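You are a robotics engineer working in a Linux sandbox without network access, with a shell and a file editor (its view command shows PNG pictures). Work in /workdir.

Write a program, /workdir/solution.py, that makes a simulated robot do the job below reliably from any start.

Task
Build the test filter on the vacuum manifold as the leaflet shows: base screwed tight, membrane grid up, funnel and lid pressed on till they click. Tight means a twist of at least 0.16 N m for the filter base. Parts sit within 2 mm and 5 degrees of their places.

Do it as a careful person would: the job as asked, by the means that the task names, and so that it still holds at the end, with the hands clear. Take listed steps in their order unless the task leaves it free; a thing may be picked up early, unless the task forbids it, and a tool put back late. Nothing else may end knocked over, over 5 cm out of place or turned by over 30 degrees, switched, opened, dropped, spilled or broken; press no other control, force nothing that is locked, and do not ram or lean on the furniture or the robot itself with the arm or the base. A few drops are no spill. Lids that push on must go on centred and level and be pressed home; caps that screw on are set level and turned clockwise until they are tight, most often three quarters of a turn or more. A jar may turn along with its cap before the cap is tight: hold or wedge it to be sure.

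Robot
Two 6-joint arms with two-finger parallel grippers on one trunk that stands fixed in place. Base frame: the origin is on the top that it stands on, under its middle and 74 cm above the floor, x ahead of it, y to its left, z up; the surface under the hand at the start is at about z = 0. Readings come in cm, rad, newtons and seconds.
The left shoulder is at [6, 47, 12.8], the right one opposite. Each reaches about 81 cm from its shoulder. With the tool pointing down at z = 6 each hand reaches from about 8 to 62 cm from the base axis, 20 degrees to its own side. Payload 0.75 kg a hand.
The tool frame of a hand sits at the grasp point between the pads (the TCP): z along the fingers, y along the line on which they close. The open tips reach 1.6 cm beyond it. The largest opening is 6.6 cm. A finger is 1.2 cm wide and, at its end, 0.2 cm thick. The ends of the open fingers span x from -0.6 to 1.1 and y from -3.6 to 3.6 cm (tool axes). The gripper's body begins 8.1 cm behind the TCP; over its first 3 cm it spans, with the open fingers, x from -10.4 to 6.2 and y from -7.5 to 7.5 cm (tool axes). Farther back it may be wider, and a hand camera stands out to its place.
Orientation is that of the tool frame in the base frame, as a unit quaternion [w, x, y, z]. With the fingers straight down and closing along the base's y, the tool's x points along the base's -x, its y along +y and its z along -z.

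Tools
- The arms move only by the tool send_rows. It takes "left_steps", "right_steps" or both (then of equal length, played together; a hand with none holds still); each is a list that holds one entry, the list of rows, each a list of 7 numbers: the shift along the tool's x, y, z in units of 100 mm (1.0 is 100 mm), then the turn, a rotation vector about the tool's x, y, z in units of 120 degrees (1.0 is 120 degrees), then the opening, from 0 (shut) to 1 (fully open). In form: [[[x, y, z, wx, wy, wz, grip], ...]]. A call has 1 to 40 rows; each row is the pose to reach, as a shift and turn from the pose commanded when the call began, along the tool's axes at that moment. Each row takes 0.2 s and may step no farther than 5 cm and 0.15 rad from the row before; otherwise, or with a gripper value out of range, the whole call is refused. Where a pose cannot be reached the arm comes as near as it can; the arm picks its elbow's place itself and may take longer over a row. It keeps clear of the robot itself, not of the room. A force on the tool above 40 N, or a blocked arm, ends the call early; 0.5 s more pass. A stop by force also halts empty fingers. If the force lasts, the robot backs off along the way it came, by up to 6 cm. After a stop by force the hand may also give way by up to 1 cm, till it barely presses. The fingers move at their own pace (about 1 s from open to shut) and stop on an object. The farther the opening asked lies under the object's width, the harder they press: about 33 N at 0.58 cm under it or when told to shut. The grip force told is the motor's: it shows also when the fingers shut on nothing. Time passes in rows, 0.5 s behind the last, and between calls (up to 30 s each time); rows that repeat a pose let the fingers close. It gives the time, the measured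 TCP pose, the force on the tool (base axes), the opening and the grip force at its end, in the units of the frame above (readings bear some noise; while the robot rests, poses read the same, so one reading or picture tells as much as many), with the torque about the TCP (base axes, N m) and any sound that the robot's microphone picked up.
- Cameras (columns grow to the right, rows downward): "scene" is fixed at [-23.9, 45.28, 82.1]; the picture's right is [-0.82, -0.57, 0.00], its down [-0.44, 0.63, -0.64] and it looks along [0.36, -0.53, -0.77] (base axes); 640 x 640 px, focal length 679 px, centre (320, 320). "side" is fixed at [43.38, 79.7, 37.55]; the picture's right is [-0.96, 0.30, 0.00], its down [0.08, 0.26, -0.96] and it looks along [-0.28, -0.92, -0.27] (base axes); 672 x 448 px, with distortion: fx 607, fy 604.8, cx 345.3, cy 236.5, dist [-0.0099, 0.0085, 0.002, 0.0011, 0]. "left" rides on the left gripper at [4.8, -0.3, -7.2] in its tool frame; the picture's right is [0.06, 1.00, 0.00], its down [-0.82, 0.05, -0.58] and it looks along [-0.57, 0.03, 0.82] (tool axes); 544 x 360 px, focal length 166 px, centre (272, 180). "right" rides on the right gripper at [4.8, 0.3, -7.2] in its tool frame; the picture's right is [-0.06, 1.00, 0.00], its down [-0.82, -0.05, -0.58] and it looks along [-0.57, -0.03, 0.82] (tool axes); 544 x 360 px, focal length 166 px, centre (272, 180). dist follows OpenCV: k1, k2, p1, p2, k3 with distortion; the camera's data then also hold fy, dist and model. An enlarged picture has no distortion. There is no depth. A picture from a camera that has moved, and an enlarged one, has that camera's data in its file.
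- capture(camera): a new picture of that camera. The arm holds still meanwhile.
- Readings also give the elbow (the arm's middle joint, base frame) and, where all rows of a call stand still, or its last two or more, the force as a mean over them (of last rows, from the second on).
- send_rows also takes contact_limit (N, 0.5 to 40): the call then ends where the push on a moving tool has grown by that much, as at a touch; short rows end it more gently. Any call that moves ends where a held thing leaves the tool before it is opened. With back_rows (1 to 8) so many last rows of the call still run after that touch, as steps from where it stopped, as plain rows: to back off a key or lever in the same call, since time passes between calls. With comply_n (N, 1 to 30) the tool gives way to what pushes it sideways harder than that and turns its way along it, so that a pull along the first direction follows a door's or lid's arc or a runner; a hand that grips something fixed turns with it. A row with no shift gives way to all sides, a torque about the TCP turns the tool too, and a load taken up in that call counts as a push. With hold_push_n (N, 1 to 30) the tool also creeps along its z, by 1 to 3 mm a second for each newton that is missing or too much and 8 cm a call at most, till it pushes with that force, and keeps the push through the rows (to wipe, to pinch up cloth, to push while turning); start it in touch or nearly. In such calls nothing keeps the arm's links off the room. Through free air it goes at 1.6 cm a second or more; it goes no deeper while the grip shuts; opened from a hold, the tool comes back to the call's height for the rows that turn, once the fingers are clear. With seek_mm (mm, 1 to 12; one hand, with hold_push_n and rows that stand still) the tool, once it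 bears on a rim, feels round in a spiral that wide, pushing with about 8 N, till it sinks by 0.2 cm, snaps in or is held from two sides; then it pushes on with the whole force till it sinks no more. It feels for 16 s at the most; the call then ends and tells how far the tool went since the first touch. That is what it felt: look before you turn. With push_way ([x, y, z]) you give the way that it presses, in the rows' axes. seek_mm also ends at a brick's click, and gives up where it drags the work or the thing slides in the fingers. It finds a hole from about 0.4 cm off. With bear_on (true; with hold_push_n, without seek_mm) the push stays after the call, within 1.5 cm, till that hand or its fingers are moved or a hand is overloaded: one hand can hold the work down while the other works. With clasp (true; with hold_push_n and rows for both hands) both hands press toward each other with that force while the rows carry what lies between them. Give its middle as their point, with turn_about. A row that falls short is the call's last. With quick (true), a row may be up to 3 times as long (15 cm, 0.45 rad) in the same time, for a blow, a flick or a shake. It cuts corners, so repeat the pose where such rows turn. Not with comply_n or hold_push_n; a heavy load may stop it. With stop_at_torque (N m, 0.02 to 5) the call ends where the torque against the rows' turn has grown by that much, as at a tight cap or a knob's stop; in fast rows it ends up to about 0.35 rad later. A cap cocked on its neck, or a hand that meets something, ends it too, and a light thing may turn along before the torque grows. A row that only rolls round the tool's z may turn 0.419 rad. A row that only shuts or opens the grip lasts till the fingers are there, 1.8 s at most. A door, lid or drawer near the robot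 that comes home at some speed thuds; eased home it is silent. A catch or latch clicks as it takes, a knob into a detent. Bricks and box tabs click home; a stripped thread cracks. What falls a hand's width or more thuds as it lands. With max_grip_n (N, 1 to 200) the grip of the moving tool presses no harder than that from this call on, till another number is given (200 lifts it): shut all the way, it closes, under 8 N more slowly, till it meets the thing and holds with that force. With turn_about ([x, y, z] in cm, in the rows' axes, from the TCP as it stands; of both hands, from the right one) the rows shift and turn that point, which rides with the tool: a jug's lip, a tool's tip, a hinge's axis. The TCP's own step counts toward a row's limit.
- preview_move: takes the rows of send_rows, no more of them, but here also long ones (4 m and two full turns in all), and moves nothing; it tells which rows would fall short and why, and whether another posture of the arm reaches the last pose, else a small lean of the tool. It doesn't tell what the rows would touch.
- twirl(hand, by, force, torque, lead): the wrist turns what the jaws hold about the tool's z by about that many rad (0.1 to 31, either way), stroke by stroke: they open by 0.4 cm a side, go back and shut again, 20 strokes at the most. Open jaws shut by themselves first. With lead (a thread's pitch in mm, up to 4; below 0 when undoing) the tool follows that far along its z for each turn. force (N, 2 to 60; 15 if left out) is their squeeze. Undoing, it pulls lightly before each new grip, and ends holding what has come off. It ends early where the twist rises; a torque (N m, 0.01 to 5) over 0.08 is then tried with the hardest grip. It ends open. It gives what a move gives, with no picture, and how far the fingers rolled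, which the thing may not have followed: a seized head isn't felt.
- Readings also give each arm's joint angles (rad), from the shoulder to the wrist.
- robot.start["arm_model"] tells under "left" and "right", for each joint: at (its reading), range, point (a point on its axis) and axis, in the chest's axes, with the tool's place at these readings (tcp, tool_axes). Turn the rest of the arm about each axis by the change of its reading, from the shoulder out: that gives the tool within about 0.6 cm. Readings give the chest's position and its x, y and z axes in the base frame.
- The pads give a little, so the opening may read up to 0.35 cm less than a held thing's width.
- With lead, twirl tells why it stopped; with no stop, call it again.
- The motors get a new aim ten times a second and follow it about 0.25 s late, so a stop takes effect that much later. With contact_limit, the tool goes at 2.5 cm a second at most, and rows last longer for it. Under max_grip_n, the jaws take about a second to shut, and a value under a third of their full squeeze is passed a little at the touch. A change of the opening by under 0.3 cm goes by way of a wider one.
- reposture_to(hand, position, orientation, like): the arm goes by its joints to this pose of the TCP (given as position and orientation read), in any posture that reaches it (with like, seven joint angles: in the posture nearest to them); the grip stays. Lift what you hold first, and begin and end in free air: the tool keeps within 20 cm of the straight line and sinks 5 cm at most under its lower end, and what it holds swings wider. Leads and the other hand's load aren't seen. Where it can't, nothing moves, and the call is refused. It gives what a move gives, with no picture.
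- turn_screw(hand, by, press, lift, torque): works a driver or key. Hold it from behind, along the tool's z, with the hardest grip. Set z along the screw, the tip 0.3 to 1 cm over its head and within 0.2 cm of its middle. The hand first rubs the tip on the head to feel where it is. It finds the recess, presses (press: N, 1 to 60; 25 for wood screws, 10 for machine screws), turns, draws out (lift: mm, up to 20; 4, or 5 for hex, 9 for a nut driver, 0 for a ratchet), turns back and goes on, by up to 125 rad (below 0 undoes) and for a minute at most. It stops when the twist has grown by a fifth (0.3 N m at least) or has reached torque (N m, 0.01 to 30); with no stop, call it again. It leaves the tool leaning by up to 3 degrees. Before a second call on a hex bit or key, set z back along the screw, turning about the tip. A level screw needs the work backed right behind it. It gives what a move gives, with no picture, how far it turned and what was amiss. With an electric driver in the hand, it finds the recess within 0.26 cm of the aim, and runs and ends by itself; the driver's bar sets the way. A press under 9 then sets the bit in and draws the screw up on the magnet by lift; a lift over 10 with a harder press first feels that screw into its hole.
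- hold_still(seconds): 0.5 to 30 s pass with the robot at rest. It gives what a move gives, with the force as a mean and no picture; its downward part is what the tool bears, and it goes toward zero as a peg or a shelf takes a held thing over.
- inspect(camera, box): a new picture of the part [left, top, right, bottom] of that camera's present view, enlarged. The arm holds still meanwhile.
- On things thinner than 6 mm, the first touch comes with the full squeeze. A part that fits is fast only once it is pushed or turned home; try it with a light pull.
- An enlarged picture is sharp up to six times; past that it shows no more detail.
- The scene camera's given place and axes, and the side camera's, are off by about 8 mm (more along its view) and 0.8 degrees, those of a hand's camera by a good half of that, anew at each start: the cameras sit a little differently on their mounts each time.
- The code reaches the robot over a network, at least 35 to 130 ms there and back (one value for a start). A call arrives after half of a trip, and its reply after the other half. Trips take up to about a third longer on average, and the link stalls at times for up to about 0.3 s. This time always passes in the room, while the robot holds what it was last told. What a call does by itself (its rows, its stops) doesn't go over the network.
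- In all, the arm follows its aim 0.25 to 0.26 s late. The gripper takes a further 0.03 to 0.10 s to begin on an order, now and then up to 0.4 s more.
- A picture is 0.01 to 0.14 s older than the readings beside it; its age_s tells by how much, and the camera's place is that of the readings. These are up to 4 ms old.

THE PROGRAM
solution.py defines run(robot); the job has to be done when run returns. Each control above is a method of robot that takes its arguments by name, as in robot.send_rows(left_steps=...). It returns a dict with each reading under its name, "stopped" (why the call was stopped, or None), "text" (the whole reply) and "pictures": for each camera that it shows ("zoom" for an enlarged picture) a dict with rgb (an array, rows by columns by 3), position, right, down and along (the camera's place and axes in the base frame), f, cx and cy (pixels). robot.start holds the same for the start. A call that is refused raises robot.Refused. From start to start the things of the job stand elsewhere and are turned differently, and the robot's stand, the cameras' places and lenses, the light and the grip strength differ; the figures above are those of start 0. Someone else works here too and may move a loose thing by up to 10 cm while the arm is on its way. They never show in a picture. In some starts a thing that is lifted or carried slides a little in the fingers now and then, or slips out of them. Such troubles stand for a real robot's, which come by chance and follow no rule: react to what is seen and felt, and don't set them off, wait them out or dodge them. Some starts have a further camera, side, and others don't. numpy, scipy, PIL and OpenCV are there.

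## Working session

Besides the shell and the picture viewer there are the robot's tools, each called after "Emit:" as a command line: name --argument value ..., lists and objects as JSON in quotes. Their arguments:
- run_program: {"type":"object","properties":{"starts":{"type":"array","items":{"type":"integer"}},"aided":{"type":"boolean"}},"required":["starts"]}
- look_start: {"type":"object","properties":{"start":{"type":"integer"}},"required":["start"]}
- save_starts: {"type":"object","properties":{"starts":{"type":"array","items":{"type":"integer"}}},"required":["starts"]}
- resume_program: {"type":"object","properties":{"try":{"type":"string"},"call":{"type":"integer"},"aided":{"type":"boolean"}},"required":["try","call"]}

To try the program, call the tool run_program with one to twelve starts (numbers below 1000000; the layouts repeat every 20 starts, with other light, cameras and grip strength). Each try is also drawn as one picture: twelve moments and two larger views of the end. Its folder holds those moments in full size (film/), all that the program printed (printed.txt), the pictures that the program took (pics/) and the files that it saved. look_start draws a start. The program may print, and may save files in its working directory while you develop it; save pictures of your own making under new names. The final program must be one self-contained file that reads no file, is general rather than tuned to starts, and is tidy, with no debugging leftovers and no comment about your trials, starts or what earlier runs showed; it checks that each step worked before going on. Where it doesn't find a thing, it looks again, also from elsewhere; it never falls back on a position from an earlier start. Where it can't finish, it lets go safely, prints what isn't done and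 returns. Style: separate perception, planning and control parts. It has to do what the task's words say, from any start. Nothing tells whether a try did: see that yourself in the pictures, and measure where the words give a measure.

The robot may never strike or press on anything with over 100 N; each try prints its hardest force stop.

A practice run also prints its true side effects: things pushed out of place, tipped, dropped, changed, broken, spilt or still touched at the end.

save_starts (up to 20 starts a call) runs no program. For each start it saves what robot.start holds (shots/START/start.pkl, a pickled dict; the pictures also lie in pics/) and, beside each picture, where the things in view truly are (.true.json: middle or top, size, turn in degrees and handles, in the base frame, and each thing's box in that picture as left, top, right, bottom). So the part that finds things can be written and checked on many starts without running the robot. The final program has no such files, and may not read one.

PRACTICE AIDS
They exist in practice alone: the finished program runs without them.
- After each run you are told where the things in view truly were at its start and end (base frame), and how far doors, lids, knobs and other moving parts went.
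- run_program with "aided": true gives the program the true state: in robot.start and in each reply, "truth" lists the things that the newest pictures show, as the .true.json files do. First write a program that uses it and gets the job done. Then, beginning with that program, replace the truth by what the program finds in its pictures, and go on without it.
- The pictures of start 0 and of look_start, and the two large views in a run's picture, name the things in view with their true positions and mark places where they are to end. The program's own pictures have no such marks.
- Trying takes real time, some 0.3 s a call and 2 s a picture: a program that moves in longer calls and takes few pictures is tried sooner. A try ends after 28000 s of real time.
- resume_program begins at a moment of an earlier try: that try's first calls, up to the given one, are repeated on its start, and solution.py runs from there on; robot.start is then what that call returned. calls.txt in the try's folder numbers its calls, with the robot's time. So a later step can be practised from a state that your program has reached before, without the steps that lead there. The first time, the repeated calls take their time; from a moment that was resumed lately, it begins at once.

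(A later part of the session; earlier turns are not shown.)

```bash
cd /workdir; ls runs | tail; cut -c1-260 runs/012_start3/log.txt
```

```text
008_start3
009_start0
010_start0
010_start3
011_start0
011_start20
012_start0
012_start14
012_start3
012_start7
[3]    f001_calibrate_prepare sup 1.00 n 96 pos [21.62 42.32 29.29] d [ 0.45  0.14 -0.71] tilt [ 70.2 165.5] 
[6]    f002_calibrate_prepare sup 1.00 n 96 pos [ 20.93 -42.15  30.54] d [-0.16  0.08  0.56] tilt [153.7 -93. ] 
[11]    f003_manifold_prepare sup 1.00 n 148 pos [18.45  6.3  -0.42] d [ 0.25 -0.1  -0.42] tilt [ 2.1 -0.3] 
[11] seen {'base': [30.4, -8.8], 'lid': [1.2, 21.6], 'ring': [13.6, -24.8], 'disc': [31.2, 13.2]}
[11] ===== filter base
[16] over right [30.4 -8.8  0. ] yaw 42 lean 0 4 calls
[17] seen {'base': [29.7, -10.3]}
[18]    f004_base_pick sup 0.93 n 156 pos [ 29.7  -10.31   0.1 ] d [ 0.05 -0.01  0.1 ] tilt [ 0.1 -1. ] T[29.6, -10.3, 1.8] tilt0 yaw-116.0
[18] grasp
[26]    settle (0.15, 0.22499999999999998) 7 err mm [-0.  -0.2  1.1] deg 0.4
[27]    f005_base_grasp sup 0.92 n 155 pos [ 29.61 -10.37   0.06] d [-0.09 -0.06 -0.04] tilt [-0.  -0.9] T[29.6, -10.3, 1.8] tilt0 yaw-116.0
[30]    settle (0.1, 0.15000000000000002) 2 err mm [ 0.6 -0.5 -0.4] deg 0.7
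[31]    f006_base_grasp sup 0.92 n 143 pos [ 29.54 -10.36   0.06] d [-0.07  0.01 -0.  ] tilt [-0.  -0.8] T[29.6, -10.3, 1.8] tilt0 yaw-116.0
[44]    settle (0.07, 0.10500000000000001) 12 err mm [-1.2 -1.6 -2. ] deg 0.7
[45]    f007_base_grasp sup 0.84 n 128 pos [ 29.51 -10.35   0.07] d [-0.03  0.    0.02] tilt [-0.  -0.8] T[29.6, -10.3, 1.8] tilt0 yaw-116.0
[48]    f008_base_check_hold sup 0.93 n 126 pos [ 29.3  -10.33   2.59] d [-0.02 -0.01  0.02] tilt [-0.3 -0.6] T[29.4, -10.3, 4.3] tilt1 yaw-116.0
[48]    hold [-0.33  0.02  2.5 ] [ 0.9 -0.4] 5.46
[48] line_up
[51]    f009_manifold_measure_seat sup 1.00 n 103 pos [18.16  5.18 -0.07] d [-0.29 -1.12  0.35] tilt [ 0.2 -0.9] 
[52]    f010_base_check_hold sup 0.89 n 120 pos [18.81  6.02 13.26] d [ 0.    0.   -0.02] tilt [ 4.  -1.5] T[18.8, 5.8, 15.0] tilt4 yaw-159.0
[52]    hold [-0.33  0.02  2.49] [ 0.7 -0.4] 5.46
[64]    settle (0.1, 0.2) 12 err mm [-0.1 -0.7 -0.9] deg 0.4
[65]    f011_manifold_measure_seat sup 1.00 n 79 pos [18.14  5.14 -0.06] d [-0.02 -0.03  0.01] tilt [ 0.2 -1. ] 
[66]    f012_base_check_hold sup 0.90 n 122 pos [17.98  5.07 10.  ] d [ 0.02  0.01 -0.01] tilt [-0.  -0.9] T[18.0, 4.9, 11.8] tilt0 yaw-159.0
[66]    hold [-0.35  0.02  2.5 ] [ 0.9 -0.4] 5.46
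[78]    settle (0.06, 0.2) 12 err mm [-1.2 -0.4  0.2] deg 0.3
[79]    f013_manifold_measure_seat sup 1.00 n 78 pos [18.12  5.16 -0.06] d [-0.01  0.02 -0.  ] tilt [ 0.2 -0.9] 
[84]    settle (0.05, 0.2) 5 err mm [-0.1 -0.2 -1.5] deg 0.2
[85] send_rows {'hold_push_n': 5} | None [] [17.66, 5.13, 10.63] [3.2, 12.1, 9.0] [-0.98, 0.06, -0.03] 5.45
[86]    f014_base_check_hold sup 0.90 n 120 pos [18.    5.15  8.18] d [-0.02 -0.02  0.05] tilt [ 0.7 -0.8] T[18.0, 5.0, 9.9] tilt0 yaw-159.0
[86]    hold [-0.34  0.02  2.48] [ 0.6 -0.2] 5.45
[86] misfit [ 0.02 -0.01  0.25]
[87] twirl {'hand': 'right', 'by': 12.0, 'force': 15, 'torque': 0.25, 'lead': 3.0} | the arm has no room for the strokes ['fingers rolled: 1.1', 'strokes: 4'] [18.04, 5.26, 11.14] [1.6, 10.0, 10.5] [-0.35, -0.23, 0.03] 5.69
[87] release
[91]    f015_manifold_measure_seat sup 1.00 n 105 pos [18.16  5.21 -0.09] d [ 0.04  0.05 -0.03] tilt [ 0.3 -0.9] 
[92]    f016_base_install sup 0.91 n 152 pos [18.04  5.18  8.13] d [0.01 0.02 0.22] tilt [ 0.2 -0.7] T[18.0, 5.0, 9.9] tilt0 yaw142.0
[92] PLACED [ 0.02 -0.01  0.22] [ 0.1 -0.2] 0.91
[92] ===== support disc
[97] over left [31.2 13.2  0. ] yaw -53 lean 0 4 calls
[98] seen {'disc': [31.0, 12.7]}
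[99]    f017_disc_pick sup 0.97 n 71 pos [31.01 12.76 -0.02] d [ 0.06  0.06 -0.02] tilt [1.9 0.9] T[30.8, 11.8, 0.5] tilt0 yaw0.0
[99] grasp
[101]    settle (0.15, 0.22499999999999998) 1 err mm [0.2 0.5 0.8] deg 0.3
[102]    f018_disc_grasp sup 0.92 n 67 pos [31.13 12.68 -0.04] d [ 0.12 -0.07 -0.02] tilt [2.4 1. ] T[30.8, 11.8, 0.5] tilt0 yaw0.0
[103]    settle (0.1, 0.15000000000000002) 0 err mm [-0.8  0.6 -0.5] deg 0.1
[104]    f019_disc_grasp sup 0.86 n 63 pos [31.13 12.68 -0.04] d [ 0. -0.  0.] tilt [2.8 0.8] T[30.8, 11.8, 0.5] tilt0 yaw0.0
[117]    settle (0.07, 0.10500000000000001) 12 err mm [-0.9  0.5 -0.9] deg 0.5
[118]    f020_disc_grasp sup 0.84 n 61 pos [31.15 12.63 -0.05] d [ 0.02 -0.05 -0.01] tilt [2.5 0.7] T[30.8, 11.8, 0.5] tilt0 yaw0.0
[121]    f021_disc_check_hold sup 0.96 n 54 pos [31.   12.99  2.39] d [ 0.08  0.06 -0.01] tilt [3.1 0.5] T[30.7, 12.2, 3.0] tilt1 yaw0.0
[121]    hold [-0.19  0.05  1.92] [ 0.9 -0.4] 4.02
[121] line_up
[124]    f022_manifold_measure_seat sup 1.00 n 112 pos [18.53  6.26 -0.46] d [ 0.08 -0.04 -0.04] tilt [ 2.3 -0.4] 
[125]    f023_disc_check_hold sup 0.79 n 44 pos [18.68  5.48 15.89] d [ 0.01 -0.03  0.03] tilt [-0.6 -2.6] T[18.2, 4.8, 16.7] tilt4 yaw53.0
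[125]    hold [-0.19  0.02  1.88] [1.5 0. ] 4.02
[130]    settle (0.1, 0.2) 5 err mm [-0.1  0.9 -0.9] deg 0.2
[131]    f024_manifold_measure_seat sup 1.00 n 92 pos [18.53  6.18 -0.4 ] d [ 0.   -0.08  0.06] tilt [ 2.4 -0.3] 
[132]    f025_disc_check_hold sup 0.76 n 42 pos [18.38  5.78 12.34] d [-0.05 -0.01  0.06] tilt [ 2.  -0.9] T[18.0, 5.1, 13.0] tilt1 yaw53.0
[132]    hold [-0.14  0.02  1.84] [1.9 0.4] 4.02
[134]    settle (0.06, 0.2) 2 err mm [ 0.4 -0.   0.7] deg 0.2
[135]    f026_manifold_measure_seat sup 1.00 n 92 pos [18.54  6.15 -0.4 ] d [ 0.01 -0.02 -0.  ] tilt [ 2.4 -0.3] 
[147]    settle (0.05, 0.2) 12 err mm [1.  0.6 0.7] deg 0.3
[148] send_rows {'hold_push_n': 3} | None [] [18.58, 5.15, 13.31] [-0.5, 1.2, 6.8] [-0.19, -0.06, 0.08] 4.02
[149]    f027_disc_check_hold sup 0.71 n 40 pos [18.69  5.2  11.51] d [ 0.   -0.03  0.03] tilt [ 1.6 -1. ] T[18.2, 4.5, 12.2] tilt1 yaw54.0
[149]    hold [-0.15  0.02  1.83] [2.1 0.1] 4.02
[149] misfit [-0.46 -0.21  0.69]
[149] release
[153]    f028_manifold_measure_seat sup 1.00 n 92 pos [18.5   6.16 -0.43] d [-0.04  0.01 -0.03] tilt [ 2.2 -0.3] 
[154]    f029_disc_install sup 0.48 n 35 pos [18.57  5.29 11.28] d [ 0.13 -0.44  0.47] tilt [ 1.9 -0.6] T[18.2, 4.5, 12.1] tilt8 yaw53.0
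[154] PLACED [-0.42 -0.12  0.48] [0.3 0.3] 0.48
[154] ===== membrane ring
[159] over right [ 13.6 -24.8   0. ] yaw 41 lean 0 4 calls
[160] seen {'ring': [12.6, -25.8]}
[161]    f030_ring_pick sup 0.99 n 156 pos [ 12.63 -25.77  -0.01] d [ 0.03  0.03 -0.01] tilt [ 0.6 -1.3] T[12.6, -25.7, 0.5] tilt0 yaw63.0
[161] grasp
[163]    settle (0.15, 0.22499999999999998) 1 err mm [-0.4 -0.  -0.3] deg 0.4
[164]    f031_ring_grasp sup 0.99 n 155 pos [ 12.51 -25.79   0.01] d [-0.12 -0.03  0.02] tilt [ 0.5 -1. ] T[12.6, -25.7, 0.5] tilt0 yaw63.0
[176]    settle (0.1, 0.15000000000000002) 11 err mm [-0.2  0.6  0.6] deg 0.3
[177]    f032_ring_grasp sup 0.97 n 153 pos [ 12.49 -25.82   0.03] d [-0.02 -0.02  0.02] tilt [ 0.5 -1. ] T[12.6, -25.7, 0.5] tilt0 yaw63.0
[183]    settle (0.07, 0.10500000000000001) 5 err mm [-0.1  0.6 -0. ] deg 0.3
[184]    f033_ring_grasp sup 0.97 n 153 pos [ 12.48 -25.8    0.02] d [-0.01  0.02 -0.  ] tilt [ 0.5 -0.9] T[12.6, -25.7, 0.5] tilt0 yaw63.0
[187]    f034_ring_check_hold sup 0.98 n 135 pos [ 12.43 -25.98   2.33] d [ 0.02  0.12 -0.  ] tilt [-0.5 -0.8] T[12.5, -25.9, 2.8] tilt1 yaw63.0
[187]    hold [-0.14 -0.01  1.96] [ 0.3 -0.2] 4.79
[187] line_up
[190]    f035_manifold_measure_seat sup 1.00 n 106 pos [18.17  5.2  -0.1 ] d [ 0.01 -0.01 -0.01] tilt [ 0.2 -0.9] 
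[191]    f036_ring_check_hold sup 0.99 n 136 pos [18.14  5.41 15.76] d [ 0.08  0.02 -0.04] tilt [ 1.2 -0.8] T[18.2, 5.2, 16.2] tilt1 yaw12.0
[191]    hold [-0.22 -0.    1.98] [ 0.1 -0.2] 4.74
[197]    settle (0.1, 0.2) 6 err mm [-0.4  0.3  0.3] deg 0.3
[198]    f037_manifold_measure_seat sup 1.00 n 92 pos [18.14  5.18 -0.06] d [-0.03 -0.02  0.04] tilt [ 0.3 -0.9] 
[199]    f038_ring_check_hold sup 0.99 n 136 pos [17.9   5.16 13.4 ] d [ 0.02  0.   -0.01] tilt [ 0.  -1.4] T[17.9, 5.0, 13.9] tilt0 yaw12.0
[199]    hold [-0.23 -0.    1.99] [ 0.9 -0.2] 4.74
[211]    settle (0.06, 0.2) 12 err mm [-0.2  0.  -0.8] deg 0.5
[212]    f039_manifold_measure_seat sup 1.00 n 89 pos [18.16  5.16 -0.06] d [ 0.02 -0.02  0.01] tilt [ 0.3 -0.9] 
[212]    settle (0.05, 0.2) 0 err mm [-0.3  0.   0.4] deg 0.5
[213] send_rows {'hold_push_n': 3} | None [] [17.76, 5.1, 13.7] [2.1, 8.9, 5.2] [-0.28, 0.11, -0.01] 4.74
[214]    f040_ring_check_hold sup 0.96 n 133 pos [17.98  5.09 11.72] d [-0.   -0.03  0.01] tilt [ 0.7 -1.1] T[18.0, 5.0, 12.2] tilt0 yaw12.0
[214]    hold [-0.24 -0.    1.99] [ 1.4 -0.1] 4.74
[214] misfit [-0.02  0.    0.18]
[214] release
[218]    f041_manifold_measure_seat sup 1.00 n 103 pos [18.2   5.19 -0.07] d [ 0.04  0.04 -0.01] tilt [ 0.2 -0.9] 
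[219]    f042_ring_install sup 0.95 n 149 pos [18.03  5.14 11.72] d [ 0.02 -0.01  0.19] tilt [ 0.2 -1.4] T[18.0, 5.0, 12.2] tilt0 yaw12.0
[219] PLACED [-0.01 -0.02  0.19] [-0.   0.5] 0.95
[219] ===== filter funnel
[220] seen {'lid': [1.2, 21.6]}
[223] seen {'lid': [1.2, 21.6]}
[226] seen {'lid': [1.6, 19.2]}
[229] seen {}
[230] preview short: row 9, 10, 11, 12 (row 9: joint 6 at its end (1 is at the shoulder); short by 0.1 cm and 2.321 rad; another posture of th
[231] preview short: row 9, 10, 11, 12 (row 9: joint 6 at its end (1 is at the shoulder); short by 0.6 cm and 2.304 rad; another posture of th
[232] preview short: row 9, 10, 11, 12 (row 9: joint 6 at its end (1 is at the shoulder); short by 0.1 cm and 2.321 rad; another posture of th
[233] preview short: row 9, 10, 11, 12 (row 9: joint 6 at its end (1 is at the shoulder); short by 0.6 cm and 2.304 rad; another posture of th
[234] preview short: row 9, 10, 11, 12 (row 9: joint 6 at its end (1 is at the shoulder); short by 0.4 cm and 2.321 rad; another posture of th
[235] preview short: row 9, 10, 11, 12 (row 9: joint 6 at its end (1 is at the shoulder); short by 0.4 cm and 2.321 rad; another posture of th
[236] preview short: row 9, 10, 11, 12 (row 9: joint 6 at its end (1 is at the shoulder); short by 0.8 cm and 2.304 rad; another posture of th
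[237] preview short: row 9, 10, 11, 12 (row 9: joint 6 at its end (1 is at the shoulder); short by 0.8 cm and 2.304 rad; another posture of th
[238] preview short: row 9, 10, 11, 12 (row 9: joint 6 at its end (1 is at the shoulder); short by 0.6 cm and 2.304 rad; another posture of th
[239] preview short: row 9, 10, 11, 12 (row 9: joint 6 at its end (1 is at the shoulder); short by 0.1 cm and 2.321 rad; another posture of th
[240] preview short: row 9, 10, 11, 12 (row 9: joint 6 at its end (1 is at the shoulder); short by 0.8 cm and 2.286 rad; another posture of th
[241] preview short: row 9, 10, 11, 12 (row 9: joint 6 at its end (1 is at the shoulder); short by 0.8 cm and 2.286 rad; another posture of th
[242] preview short: row 9, 10, 11, 12 (row 9: joint 6 at its end (1 is at the shoulder); short by 0.9 cm and 2.304 rad; another posture of th
[243] preview short: row 9, 10, 11, 12 (row 9: joint 6 at its end (1 is at the shoulder); short by 0.9 cm and 2.304 rad; another posture of th
[244] preview short: row 9, 10, 11, 12 (row 9: joint 6 at its end (1 is at the shoulder); short by 0.4 cm and 2.321 rad; another posture of th
[245] preview short: row 9, 10, 11, 12 (row 9: joint 6 at its end (1 is at the shoulder); short by 0.7 cm and 2.304 rad; another posture of th
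[246] preview short: row 9, 10, 11, 12 (row 9: joint 6 at its end (1 is at the shoulder); short by 0.7 cm and 2.304 rad; another posture of th
[247] preview short: row 9, 10, 11, 12 (row 9: joint 6 at its end (1 is at the shoulder); short by 0.7 cm and 2.321 rad; another posture of th
[248] preview short: row 9, 10, 11, 12 (row 9: joint 6 at its end (1 is at the shoulder); short by 0.8 cm and 2.286 rad; another posture of th
[249] preview short: row 9, 10, 11, 12 (row 9: joint 6 at its end (1 is at the shoulder); short by 0.9 cm and 2.304 rad; another posture of th
[250] preview short: row 9, 10, 11, 12 (row 9: joint 6 at its end (1 is at the shoulder); short by 0.7 cm and 2.304 rad; another posture of th
[251] preview short: row 8, 9, 10, 11 (row 8: joint 6 at its end (1 is at the shoulder); short by 0.8 cm and 2.531 rad; another posture of the
[252] preview short: row 8, 9, 10, 11 (row 8: joint 6 at its end (1 is at the shoulder); short by 0.8 cm and 2.531 rad; another posture of the
[253] preview short: row 9, 10, 11, 12 (row 9: joint 6 at its end (1 is at the shoulder); short by 0.5 cm and 2.304 rad; another posture of th
[254] preview short: row 9, 10, 11, 12 (row 9: joint 6 at its end (1 is at the shoulder); short by 0.1 cm and 2.321 rad; another posture of th
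[255] preview short: row 8, 9, 10, 11 (row 8: joint 6 at its end (1 is at the shoulder); short by 0.6 cm and 2.531 rad; another posture of the
[256] preview short: row 8, 9, 10, 11 (row 8: joint 6 at its end (1 is at the shoulder); short by 0.6 cm and 2.531 rad; another posture of the
[257] preview short: row 9, 10, 11, 12 (row 9: joint 6 at its end (1 is at the shoulder); short by 0.4 cm and 2.321 rad; another posture of th
[258] preview short: row 8, 9, 10, 11 (row 8: joint 6 at its end (1 is at the shoulder); short by 1.1 cm and 2.531 rad; another posture of the
[259] preview short: row 8, 9, 10, 11 (row 8: joint 6 at its end (1 is at the shoulder); short by 1.1 cm and 2.531 rad; another posture of the
[259] !!! install the right arm has no clear route
[259] recover
[259] ===== filter funnel
[260] seen {'lid': [1.2, 21.6]}
[263] seen {'lid': [1.2, 21.6]}
[266] seen {'lid': [1.6, 19.2]}
[269] seen {}
[270] preview short: row 9, 10, 11, 12 (row 9: joint 6 at its end (1 is at the shoulder); short by 0.1 cm and 2.321 rad; another posture of th
[271] preview short: row 9, 10, 11, 12 (row 9: joint 6 at its end (1 is at the shoulder); short by 0.6 cm and 2.304 rad; another posture of th
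[272] preview short: row 9, 10, 11, 12 (row 9: joint 6 at its end (1 is at the shoulder); short by 0.1 cm and 2.321 rad; another posture of th
[273] preview short: row 9, 10, 11, 12 (row 9: joint 6 at its end (1 is at the shoulder); short by 0.6 cm and 2.304 rad; another posture of th
[274] preview short: row 9, 10, 11, 12 (row 9: joint 6 at its end (1 is at the shoulder); short by 0.4 cm and 2.321 rad; another posture of th
[275] preview short: row 9, 10, 11, 12 (row 9: joint 6 at its end (1 is at the shoulder); short by 0.4 cm and 2.321 rad; another posture of th
[276] preview short: row 9, 10, 11, 12 (row 9: joint 6 at its end (1 is at the shoulder); short by 0.7 cm and 2.321 rad; another posture of th
[277] preview short: row 9, 10, 11, 12 (row 9: joint 6 at its end (1 is at the shoulder); short by 0.7 cm and 2.321 rad; another posture of th
[278] preview short: row 9, 10, 11, 12 (row 9: joint 6 at its end (1 is at the shoulder); short by 0.9 cm and 2.286 rad; another posture of th
[279] preview short: row 9, 10, 11, 12 (row 9: joint 6 at its end (1 is at the shoulder); short by 0.9 cm and 2.286 rad; another posture of th
[280] preview short: row 9, 10, 11, 12 (row 9: joint 6 at its end (1 is at the shoulder); short by 0.6 cm and 2.304 rad; another posture of th
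[281] preview short: row 9, 10, 11, 12 (row 9: joint 6 at its end (1 is at the shoulder); short by 0.1 cm and 2.321 rad; another posture of th
< truncated lines 166-174 >
... 0.7 cm and 2.304 rad; another posture of th
[291] preview short: row 8, 9, 10, 11 (row 8: joint 6 at its end (1 is at the shoulder); short by 0.8 cm and 2.531 rad; another posture of the
[292] preview short: row 8, 9, 10, 11 (row 8: joint 6 at its end (1 is at the shoulder); short by 0.8 cm and 2.531 rad; another posture of the
[293] preview short: row 8, 9, 10, 11 (row 8: joint 6 at its end (1 is at the shoulder); short by 0.6 cm and 2.548 rad; another posture of the
[294] preview short: row 8, 9, 10, 11 (row 8: joint 6 at its end (1 is at the shoulder); short by 0.6 cm and 2.548 rad; another posture of the
[295] preview short: row 9, 10, 11, 12 (row 9: joint 6 at its end (1 is at the shoulder); short by 0.6 cm and 2.304 rad; another posture of th
[296] preview short: row 9, 10, 11, 12 (row 9: joint 6 at its end (1 is at the shoulder); short by 0.1 cm and 2.321 rad; another posture of th
[297] preview short: row 9, 10, 11, 12 (row 9: joint 6 at its end (1 is at the shoulder); short by 0.4 cm and 2.321 rad; another posture of th
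[298] preview short: row 8, 9, 10, 11 (row 8: joint 6 at its end (1 is at the shoulder); short by 1.2 cm and 2.531 rad; another posture of the
[299] preview short: row 8, 9, 10, 11 (row 8: joint 6 at its end (1 is at the shoulder); short by 1.2 cm and 2.531 rad; another posture of the
[299] !!! install the right arm has no clear route
[299] recover
[299] ===== filter funnel
[300] seen {'lid': [1.2, 21.6]}
[303] seen {'lid': [1.2, 21.6]}
[306] seen {'lid': [1.6, 19.2]}
[309] seen {}
[310] preview short: row 9, 10, 11, 12 (row 9: joint 6 at its end (1 is at the shoulder); short by 0.5 cm and 2.304 rad; another posture of th
[311] preview short: row 9, 10, 11, 12 (row 9: joint 6 at its end (1 is at the shoulder); short by 0.5 cm and 2.304 rad; another posture of th
[312] preview short: row 9, 10, 11, 12 (row 9: joint 6 at its end (1 is at the shoulder); short by 0.1 cm and 2.321 rad; another posture of th
[313] preview short: row 9, 10, 11, 12 (row 9: joint 6 at its end (1 is at the shoulder); short by 0.1 cm and 2.321 rad; another posture of th
[314] preview short: row 9, 10, 11, 12 (row 9: joint 6 at its end (1 is at the shoulder); short by 0.4 cm and 2.321 rad; another posture of th
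[315] preview short: row 9, 10, 11, 12 (row 9: joint 6 at its end (1 is at the shoulder); short by 0.4 cm and 2.321 rad; another posture of th
[316] preview short: row 9, 10, 11, 12 (row 9: joint 6 at its end (1 is at the shoulder); short by 0.8 cm and 2.304 rad; another posture of th
[317] preview short: row 9, 10, 11, 12 (row 9: joint 6 at its end (1 is at the shoulder); short by 0.8 cm and 2.304 rad; another posture of th
[318] preview short: row 9, 10, 11, 12 (row 9: joint 6 at its end (1 is at the shoulder); short by 0.8 cm and 2.286 rad; another posture of th
[319] preview short: row 9, 10, 11, 12 (row 9: joint 6 at its end (1 is at the shoulder); short by 0.8 cm and 2.286 rad; another posture of th
[320] preview short: row 9, 10, 11, 12 (row 9: joint 6 at its end (1 is at the shoulder); short by 0.5 cm and 2.304 rad; another posture of th
[321] preview short: row 9, 10, 11, 12 (row 9: joint 6 at its end (1 is at the shoulder); short by 0.1 cm and 2.321 rad; another posture of th
[322] preview short: row 9, 10, 11, 12 (row 9: joint 6 at its end (1 is at the shoulder); short by 1.0 cm and 2.304 rad; another posture of th
[323] preview short: row 9, 10, 11, 12 (row 9: joint 6 at its end (1 is at the shoulder); short by 1.0 cm and 2.304 rad; another posture of th
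[324] preview short: row 9, 10, 11, 12 (row 9: joint 6 at its end (1 is at the shoulder); short by 0.4 cm and 2.321 rad; another posture of th
[325] preview short: row 9, 10, 11, 12 (row 9: joint 6 at its end (1 is at the shoulder); short by 0.7 cm and 2.304 rad; another posture of th
[326] preview short: row 9, 10, 11, 12 (row 9: joint 6 at its end (1 is at the shoulder); short by 0.7 cm and 2.304 rad; another posture of th
[327] preview short: row 9, 10, 11, 12 (row 9: joint 6 at its end (1 is at the shoulder); short by 0.8 cm and 2.304 rad; another posture of th
[328] preview short: row 9, 10, 11, 12 (row 9: joint 6 at its end (1 is at the shoulder); short by 0.8 cm and 2.286 rad; another posture of th
[329] preview short: row 9, 10, 11, 12 (row 9: joint 6 at its end (1 is at the shoulder); short by 1.0 cm and 2.304 rad; another posture of th
[330] preview short: row 9, 10, 11, 12 (row 9: joint 6 at its end (1 is at the shoulder); short by 0.7 cm and 2.304 rad; another posture of th
[331] preview short: row 8, 9, 10, 11 (row 8: joint 6 at its end (1 is at the shoulder); short by 0.8 cm and 2.531 rad; another posture of the
[332] preview short: row 8, 9, 10, 11 (row 8: joint 6 at its end (1 is at the shoulder); short by 0.8 cm and 2.531 rad; another posture of the
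[333] preview short: row 8, 9, 10, 11 (row 8: joint 6 at its end (1 is at the shoulder); short by 0.6 cm and 2.548 rad; another posture of the
[334] preview short: row 8, 9, 10, 11 (row 8: joint 6 at its end (1 is at the shoulder); short by 0.6 cm and 2.548 rad; another posture of the
[335] preview short: row 9, 10, 11, 12 (row 9: joint 6 at its end (1 is at the shoulder); short by 0.5 cm and 2.304 rad; another posture of th
[336] preview short: row 9, 10, 11, 12 (row 9: joint 6 at its end (1 is at the shoulder); short by 0.1 cm and 2.321 rad; another posture of th
[337] preview short: row 8, 9, 10, 11 (row 8: joint 6 at its end (1 is at the shoulder); short by 1.2 cm and 2.531 rad; another posture of the
[338] preview short: row 8, 9, 10, 11 (row 8: joint 6 at its end (1 is at the shoulder); short by 1.2 cm and 2.531 rad; another posture of the
[339] preview short: row 9, 10, 11, 12 (row 9: joint 6 at its end (1 is at the shoulder); short by 0.4 cm and 2.321 rad; another posture of th
[339] !!! install the right arm has no clear route
[339] recover
[339] ===== filter funnel
[340] seen {'lid': [1.2, 21.6]}
[343] seen {'lid': [1.2, 21.6]}
[346] seen {'lid': [1.6, 19.2]}
[349] seen {}
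[350] preview short: row 9, 10, 11, 12 (row 9: joint 6 at its end (1 is at the shoulder); short by 0.5 cm and 2.321 rad; another posture of th
[351] preview short: row 9, 10, 11, 12 (row 9: joint 6 at its end (1 is at the shoulder); short by 0.5 cm and 2.321 rad; another posture of th
[352] preview short: row 9, 10, 11, 12 (row 9: joint 6 at its end (1 is at the shoulder); short by 0.1 cm and 2.321 rad; another posture of th
[353] preview short: row 9, 10, 11, 12 (row 9: joint 6 at its end (1 is at the shoulder); short by 0.1 cm and 2.321 rad; another posture of th
[354] preview short: row 9, 10, 11, 12 (row 9: joint 6 at its end (1 is at the shoulder); short by 0.4 cm and 2.321 rad; another posture of th
[355] preview short: row 9, 10, 11, 12 (row 9: joint 6 at its end (1 is at the shoulder); short by 0.4 cm and 2.321 rad; another posture of th
[356] preview short: row 9, 10, 11, 12 (row 9: joint 6 at its end (1 is at the shoulder); short by 0.7 cm and 2.321 rad; another posture of th
[357] preview short: row 9, 10, 11, 12 (row 9: joint 6 at its end (1 is at the shoulder); short by 0.7 cm and 2.321 rad; another posture of th
[358] preview short: row 9, 10, 11, 12 (row 9: joint 6 at its end (1 is at the shoulder); short by 0.9 cm and 2.286 rad; another posture of th
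[359] preview short: row 9, 10, 11, 12 (row 9: joint 6 at its end (1 is at the shoulder); short by 0.9 cm and 2.286 rad; another posture of th
[360] preview short: row 9, 10, 11, 12 (row 9: joint 6 at its end (1 is at the shoulder); short by 0.5 cm and 2.321 rad; another posture of th
[361] preview short: row 9, 10, 11, 12 (row 9: joint 6 at its end (1 is at the shoulder); short by 0.1 cm and 2.321 rad; another posture of th
[362] preview short: row 9, 10, 11, 12 (row 9: joint 6 at its end (1 is at the shoulder); short by 0.9 cm and 2.304 rad; another posture of th
[363] preview short: row 9, 10, 11, 12 (row 9: joint 6 at its end (1 is at the shoulder); short by 0.9 cm and 2.304 rad; another posture of th
[364] preview short: row 9, 10, 11, 12 (row 9: joint 6 at its end (1 is at the shoulder); short by 0.4 cm and 2.321 rad; another posture of th
[365] preview short: row 9, 10, 11, 12 (row 9: joint 6 at its end (1 is at the shoulder); short by 0.7 cm and 2.304 rad; another posture of th
[366] preview short: row 9, 10, 11, 12 (row 9: joint 6 at its end (1 is at the shoulder); short by 0.7 cm and 2.304 rad; another posture of th
[367] preview short: row 9, 10, 11, 12 (row 9: joint 6 at its end (1 is at the shoulder); short by 0.7 cm and 2.321 rad; another posture of th
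[368] preview short: row 9, 10, 11, 12 (row 9: joint 6 at its end (1 is at the shoulder); short by 0.9 cm and 2.286 rad; another posture of th
[369] preview short: row 9, 10, 11, 12 (row 9: joint 6 at its end (1 is at the shoulder); short by 0.9 cm and 2.304 rad; another posture of th
[370] preview short: row 9, 10, 11, 12 (row 9: joint 6 at its end (1 is at the shoulder); short by 0.7 cm and 2.304 rad; another posture of th
[371] preview short: row 8, 9, 10, 11 (row 8: joint 6 at its end (1 is at the shoulder); short by 0.8 cm and 2.531 rad; another posture of the
[372] preview short: row 8, 9, 10, 11 (row 8: joint 6 at its end (1 is at the shoulder); short by 0.8 cm and 2.531 rad; another posture of the
[373] preview short: row 8, 9, 10, 11 (row 8: joint 6 at its end (1 is at the shoulder); short by 0.6 cm and 2.548 rad; another posture of the
[374] preview short: row 8, 9, 10, 11 (row 8: joint 6 at its end (1 is at the shoulder); short by 0.6 cm and 2.548 rad; another posture of the
[375] preview short: row 9, 10, 11, 12 (row 9: joint 6 at its end (1 is at the shoulder); short by 0.4 cm and 2.321 rad; another posture of th
[376] preview short: row 9, 10, 11, 12 (row 9: joint 6 at its end (1 is at the shoulder); short by 0.1 cm and 2.321 rad; another posture of th
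[377] preview short: row 9, 10, 11, 12 (row 9: joint 6 at its end (1 is at the shoulder); short by 0.4 cm and 2.321 rad; another posture of th
[378] preview short: row 8, 9, 10, 11 (row 8: joint 6 at its end (1 is at the shoulder); short by 1.1 cm and 2.531 rad; another posture of the
[379] preview short: row 8, 9, 10, 11 (row 8: joint 6 at its end (1 is at the shoulder); short by 1.1 cm and 2.531 rad; another posture of the
[379] !!! install the right arm has no clear route
[379] recover
[379] ===== filter funnel
[380] seen {'lid': [1.2, 21.6]}
[383] seen {'lid': [1.2, 21.6]}
[386] seen {'lid': [1.6, 19.2]}
[389] seen {}
[390] preview short: row 9, 10, 11, 12 (row 9: joint 6 at its end (1 is at the shoulder); short by 0.1 cm and 2.321 rad; another posture of th
[391] preview short: row 9, 10, 11, 12 (row 9: joint 6 at its end (1 is at the shoulder); short by 0.5 cm and 2.321 rad; another posture of th
[392] preview short: row 9, 10, 11, 12 (row 9: joint 6 at its end (1 is at the shoulder); short by 0.1 cm and 2.321 rad; another posture of th
[393] preview short: row 9, 10, 11, 12 (row 9: joint 6 at its end (1 is at the shoulder); short by 0.5 cm and 2.321 rad; another posture of th
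[394] preview short: row 9, 10, 11, 12 (row 9: joint 6 at its end (1 is at the shoulder); short by 0.4 cm and 2.321 rad; another posture of th
[395] preview short: row 9, 10, 11, 12 (row 9: joint 6 at its end (1 is at the shoulder); short by 0.4 cm and 2.321 rad; another posture of th
[396] preview short: row 9, 10, 11, 12 (row 9: joint 6 at its end (1 is at the shoulder); short by 0.7 cm and 2.321 rad; another posture of th
[397] preview short: row 9, 10, 11, 12 (row 9: joint 6 at its end (1 is at the shoulder); short by 0.7 cm and 2.321 rad; another posture of th
[398] preview short: row 9, 10, 11, 12 (row 9: joint 6 at its end (1 is at the shoulder); short by 0.7 cm and 2.304 rad; another posture of th
[399] preview short: row 9, 10, 11, 12 (row 9: joint 6 at its end (1 is at the shoulder); short by 0.7 cm and 2.304 rad; another posture of th
[400] preview short: row 9, 10, 11, 12 (row 9: joint 6 at its end (1 is at the shoulder); short by 0.5 cm and 2.321 rad; another posture of th
[401] preview short: row 9, 10, 11, 12 (row 9: joint 6 at its end (1 is at the shoulder); short by 0.1 cm and 2.321 rad; another posture of th
[402] preview short: row 9, 10, 11, 12 (row 9: joint 6 at its end (1 is at the shoulder); short by 1.0 cm and 2.304 rad; another posture of th
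[403] preview short: row 9, 10, 11, 12 (row 9: joint 6 at its end (1 is at the shoulder); short by 1.0 cm and 2.304 rad; another posture of th
[404] preview short: row 9, 10, 11, 12 (row 9: joint 6 at its end (1 is at the shoulder); short by 0.4 cm and 2.321 rad; another posture of th
[405] preview short: row 9, 10, 11, 12 (row 9: joint 6 at its end (1 is at the shoulder); short by 0.8 cm and 2.304 rad; another posture of th
[406] preview short: row 9, 10, 11, 12 (row 9: joint 6 at its end (1 is at the shoulder); short by 0.8 cm and 2.304 rad; another posture of th
[407] preview short: row 9, 10, 11, 12 (row 9: joint 6 at its end (1 is at the shoulder); short by 0.7 cm and 2.321 rad; another posture of th
[408] preview short: row 9, 10, 11, 12 (row 9: joint 6 at its end (1 is at the shoulder); short by 0.7 cm and 2.304 rad; another posture of th
[409] preview short: row 9, 10, 11, 12 (row 9: joint 6 at its end (1 is at the shoulder); short by 1.0 cm and 2.304 rad; another posture of th
[410] preview short: row 9, 10, 11, 12 (row 9: joint 6 at its end (1 is at the shoulder); short by 0.8 cm and 2.304 rad; another posture of th
[411] preview short: row 8, 9, 10, 11 (row 8: joint 6 at its end (1 is at the shoulder); short by 0.8 cm and 2.531 rad; another posture of the
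[412] preview short: row 8, 9, 10, 11 (row 8: joint 6 at its end (1 is at the shoulder); short by 0.8 cm and 2.531 rad; another posture of the
[413] preview short: row 8, 9, 10, 11 (row 8: joint 6 at its end (1 is at the shoulder); short by 0.6 cm and 2.548 rad; another posture of the
[414] preview short: row 9, 10, 11, 12 (row 9: joint 6 at its end (1 is at the shoulder); short by 0.5 cm and 2.321 rad; another posture of th
[415] preview short: row 9, 10, 11, 12 (row 9: joint 6 at its end (1 is at the shoulder); short by 0.1 cm and 2.321 rad; another posture of th
[416] preview short: row 8, 9, 10, 11 (row 8: joint 6 at its end (1 is at the shoulder); short by 0.6 cm and 2.548 rad; another posture of the
[417] preview short: row 9, 10, 11, 12 (row 9: joint 6 at its end (1 is at the shoulder); short by 0.4 cm and 2.321 rad; another posture of th
[418] preview short: row 8, 9, 10, 11 (row 8: joint 6 at its end (1 is at the shoulder); short by 1.1 cm and 2.531 rad; another posture of the
[419] preview short: row 8, 9, 10, 11 (row 8: joint 6 at its end (1 is at the shoulder); short by 1.1 cm and 2.531 rad; another posture of the
[419] !!! install the right arm has no clear route
[419] recover
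[419] END real 390 cpu 18
```

```bash
cd /workdir; cut -c1-220 runs/012_start14/log.txt | head -60; echo; cut -c1-220 runs/012_start7/log.txt | tail -50
```

```text
[3]    f001_calibrate_prepare sup 0.83 n 80 pos [21.5  42.33 30.27] d [ 0.34 -0.07  0.29] tilt [168.   62.4] 
[6]    f002_calibrate_prepare sup 1.00 n 96 pos [ 21.42 -41.92  29.56] d [ 0.19  0.32 -0.3 ] tilt [-179.1  -11.2] 
[11]    f003_manifold_prepare sup 1.00 n 148 pos [19.37 -5.68  0.1 ] d [ 0.17 -0.08  0.1 ] tilt [-1.7 -2.7] 
[11] seen {'base': [26.4, -24.4], 'lid': [24.0, 10.0], 'ring': [20.4, -41.6], 'funnel': [13.6, 23.2], 'disc': [12.0, 5.6]}
[11] ===== filter base
[14] over right [ 26.4 -24.4   0. ] yaw 18 lean 0 2 calls
[15] seen {'base': [25.7, -24.7]}
[16]    f004_base_pick sup 0.90 n 152 pos [ 25.86 -24.69   0.08] d [ 0.21 -0.04  0.08] tilt [-2.3 -1.3] T[25.1, -23.9, 1.8] tilt0 yaw-106.0
[16] grasp
[19]    settle (0.15, 0.22499999999999998) 2 err mm [-0.6 -0.6 -1. ] deg 0.4
[20]    f005_base_grasp sup 0.91 n 154 pos [ 25.69 -24.3    0.1 ] d [-0.17  0.39  0.02] tilt [-2.5 -1.4] T[25.1, -23.9, 1.8] tilt0 yaw-106.0
[22]    settle (0.1, 0.15000000000000002) 1 err mm [-0.2  0.7  0.6] deg 0.3
[23]    f006_base_grasp sup 0.11 n 18 pos [ 25.84 -24.26   0.12] d [0.15 0.04 0.02] tilt [-2.5 -1.1] T[25.1, -23.8, 2.6] tilt47 yaw-117.0
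[23] !!! grasp it is not seen clearly
[23] recover
[25] ===== filter base
[26] seen {'base': [27.2, -24.8], 'lid': [24.0, 10.0], 'ring': [20.4, -41.6], 'funnel': [13.6, 23.2], 'disc': [12.0, 5.6]}
[29] over right [ 27.2 -24.8   0. ] yaw 31 lean 0 2 calls
[30] seen {'base': [26.5, -27.8]}
[30] !!! install it has been moved
[30] recover
[30] ===== filter base
[33] over right [ 26.45 -27.8    0.  ] yaw 28 lean 0 2 calls
[34] seen {'base': [26.5, -27.8]}
[35]    f007_base_pick sup 0.88 n 148 pos [ 26.52 -27.85   0.07] d [ 0.07 -0.05  0.07] tilt [-2.7 -1. ] T[25.8, -26.9, 1.8] tilt0 yaw-104.0
[35] grasp
[38]    settle (0.15, 0.22499999999999998) 2 err mm [-0.1 -0.8 -0.7] deg 0.6
[39]    f008_base_grasp sup 0.93 n 152 pos [ 26.39 -27.38   0.08] d [-0.13  0.46  0.  ] tilt [-2.7 -1.2] T[25.8, -26.9, 1.8] tilt0 yaw-104.0
[40]    settle (0.1, 0.15000000000000002) 0 err mm [-0.2  0.7  1. ] deg 0.1
[41]    f009_base_grasp sup 0.09 n 15 pos [ 26.39 -27.32  -0.07] d [ 0.01  0.06 -0.15] tilt [-2.6 -1.4] T[25.9, -26.9, 2.6] tilt45 yaw-114.0
[41] !!! grasp it is not seen clearly
[41] recover
[43] ===== filter base
[44] seen {'base': [28.8, -29.6], 'lid': [24.0, 10.0], 'ring': [20.4, -41.6], 'funnel': [13.6, 23.2], 'disc': [12.0, 5.6]}
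[47] over right [ 28.8 -29.6   0. ] yaw 37 lean 0 2 calls
[48] seen {'base': [28.3, -30.1]}
[49]    f010_base_pick sup 0.93 n 155 pos [ 28.19 -30.28   0.09] d [-0.11 -0.18  0.09] tilt [-2.8 -1. ] T[27.6, -29.3, 1.8] tilt0 yaw-99.0
[49] grasp
[52]    settle (0.15, 0.22499999999999998) 2 err mm [-0.2 -0.1 -0.3] deg 0.7
[53]    f011_base_grasp sup 0.93 n 158 pos [ 28.07 -29.82   0.07] d [-0.12  0.46 -0.02] tilt [-3. -1.] T[27.6, -29.3, 1.8] tilt0 yaw-99.0
[54]    settle (0.1, 0.15000000000000002) 0 err mm [ 0.2 -0.   1.1] deg 0.4
[55]    f012_base_grasp sup 0.14 n 20 pos [ 27.85 -29.28   0.28] d [-0.22  0.54  0.2 ] tilt [-3.2 -1. ] T[27.6, -29.3, 2.6] tilt44 yaw-108.0
[55] !!! grasp it is not seen clearly
[55] recover
[57] ===== filter base
[58] seen {'base': [27.6, -27.6], 'lid': [24.0, 10.0], 'ring': [20.4, -41.6], 'funnel': [13.6, 23.2], 'disc': [12.0, 5.6]}
[61] over right [ 27.6 -27.6   0. ] yaw 27 lean 0 2 calls
[62] seen {'base': [27.6, -29.1]}
[63]    f013_base_pick sup 0.18 n 30 pos [ 27.55 -29.02   0.02] d [-0.05  0.08  0.02] tilt [0.4 0.4] T[27.1, -28.6, 2.5] tilt65 yaw-118.0
[63] grasp
[63] !!! grasp it is not seen clearly
[63] recover
[63] END real 70 cpu 8

[287] recover
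[289] ===== filter funnel
[290] seen {'lid': [30.0, -8.4], 'funnel': [27.6, -21.6]}
[293] over right [ 27.6 -21.6   0. ] yaw 20 lean 0 2 calls
[294] seen {'funnel': [26.9, -21.9]}
[295]    f045_funnel_pick sup 0.95 n 88 pos [ 27.42 -21.6    0.25] d [0.57 0.25 0.25] tilt [1.1 1. ] T[28.2, -21.7, 3.8] tilt0 yaw-65.0
[295] grasp
[298]    settle (0.15, 0.22499999999999998) 2 err mm [ 0.   0.1 -0.1] deg 1.1
[299]    f046_funnel_grasp sup 0.76 n 69 pos [ 27.72 -21.68   0.2 ] d [ 0.3  -0.09 -0.05] tilt [1.5 0.4] T[28.2, -21.7, 3.8] tilt0 yaw-65.0
[305]    settle (0.1, 0.15000000000000002) 5 err mm [-0.7 -0.1 -1.5] deg 0.8
[306]    f047_funnel_grasp sup 0.46 n 36 pos [ 27.94 -21.73   0.14] d [ 0.22 -0.04 -0.06] tilt [1.4 0.3] T[28.2, -21.7, 3.8] tilt0 yaw-65.0
[306] !!! grasp it is not seen clearly
[306] recover
[308] ===== filter funnel
[309] seen {'lid': [30.0, -8.4], 'funnel': [28.0, -21.6]}
[312] over right [ 28.  -21.6   0. ] yaw 19 lean 0 2 calls
[313] seen {'funnel': [27.0, -21.9]}
[314]    f048_funnel_pick sup 0.93 n 85 pos [ 27.41 -21.59   0.26] d [0.41 0.26 0.26] tilt [1.2 1.2] T[28.2, -21.7, 3.8] tilt0 yaw-65.0
[314] grasp
[317]    settle (0.15, 0.22499999999999998) 2 err mm [ 0.5  0.4 -1. ] deg 1.0
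[318]    f049_funnel_grasp sup 0.72 n 67 pos [ 27.72 -21.66   0.18] d [ 0.31 -0.07 -0.07] tilt [1.5 0.6] T[28.2, -21.7, 3.8] tilt0 yaw-65.0
[320]    settle (0.1, 0.15000000000000002) 1 err mm [ 0.7 -0.6 -0.3] deg 0.4
[321]    f050_funnel_grasp sup 0.41 n 32 pos [ 27.93 -21.76   0.12] d [ 0.21 -0.1  -0.07] tilt [1.3 0.5] T[28.2, -21.7, 3.8] tilt0 yaw-65.0
[321] !!! grasp it is not seen clearly
[321] recover
[323] ===== filter funnel
[324] seen {'lid': [30.0, -8.4], 'funnel': [28.0, -21.6]}
[327] over right [ 28.  -21.6   0. ] yaw 19 lean 0 2 calls
[328] seen {'lid': [28.8, -8.4], 'funnel': [27.0, -21.9]}
[329]    f051_funnel_pick sup 0.99 n 90 pos [ 27.38 -21.56   0.24] d [0.38 0.29 0.24] tilt [1.4 1.2] T[28.2, -21.7, 3.8] tilt0 yaw-65.0
[329] grasp
[331]    settle (0.15, 0.22499999999999998) 1 err mm [0.2 1.3 2. ] deg 0.8
[332]    f052_funnel_grasp sup 0.75 n 70 pos [ 27.71 -21.66   0.19] d [ 0.33 -0.09 -0.06] tilt [1.7 0.5] T[28.2, -21.7, 3.8] tilt0 yaw-65.0
[333]    settle (0.1, 0.15000000000000002) 0 err mm [-0.5 -0.6  0.3] deg 0.2
[334]    f053_funnel_grasp sup 0.44 n 35 pos [ 27.96 -21.7    0.06] d [ 0.25 -0.04 -0.12] tilt [1.7 0.3] T[28.2, -21.7, 3.8] tilt0 yaw-65.0
[334] !!! grasp it is not seen clearly
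[334] recover
[336] ===== filter funnel
[337] seen {'lid': [30.0, -8.4], 'funnel': [28.0, -21.6]}
[340] over right [ 28.  -21.6   0. ] yaw 19 lean 0 2 calls
[341] seen {'lid': [29.0, -8.4], 'funnel': [27.0, -21.9]}
[342]    f054_funnel_pick sup 1.00 n 93 pos [ 27.38 -21.55   0.28] d [0.38 0.3  0.28] tilt [1.4 1.2] T[28.2, -21.7, 3.8] tilt0 yaw-65.0
[342] grasp
[344]    settle (0.15, 0.22499999999999998) 1 err mm [-0.6  0.2  1.5] deg 0.8
[345]    f055_funnel_grasp sup 0.74 n 67 pos [ 27.72 -21.67   0.17] d [ 0.34 -0.12 -0.11] tilt [1.6 0.5] T[28.2, -21.7, 3.8] tilt0 yaw-65.0
[346]    settle (0.1, 0.15000000000000002) 0 err mm [-0.5  0.5  1.4] deg 0.5
[347]    f056_funnel_grasp sup 0.46 n 36 pos [ 27.92 -21.71   0.05] d [ 0.2  -0.05 -0.12] tilt [1.6 0.5] T[28.2, -21.7, 3.8] tilt0 yaw-65.0
[347] !!! grasp it is not seen clearly
[347] recover
[349] END real 367 cpu 15
```

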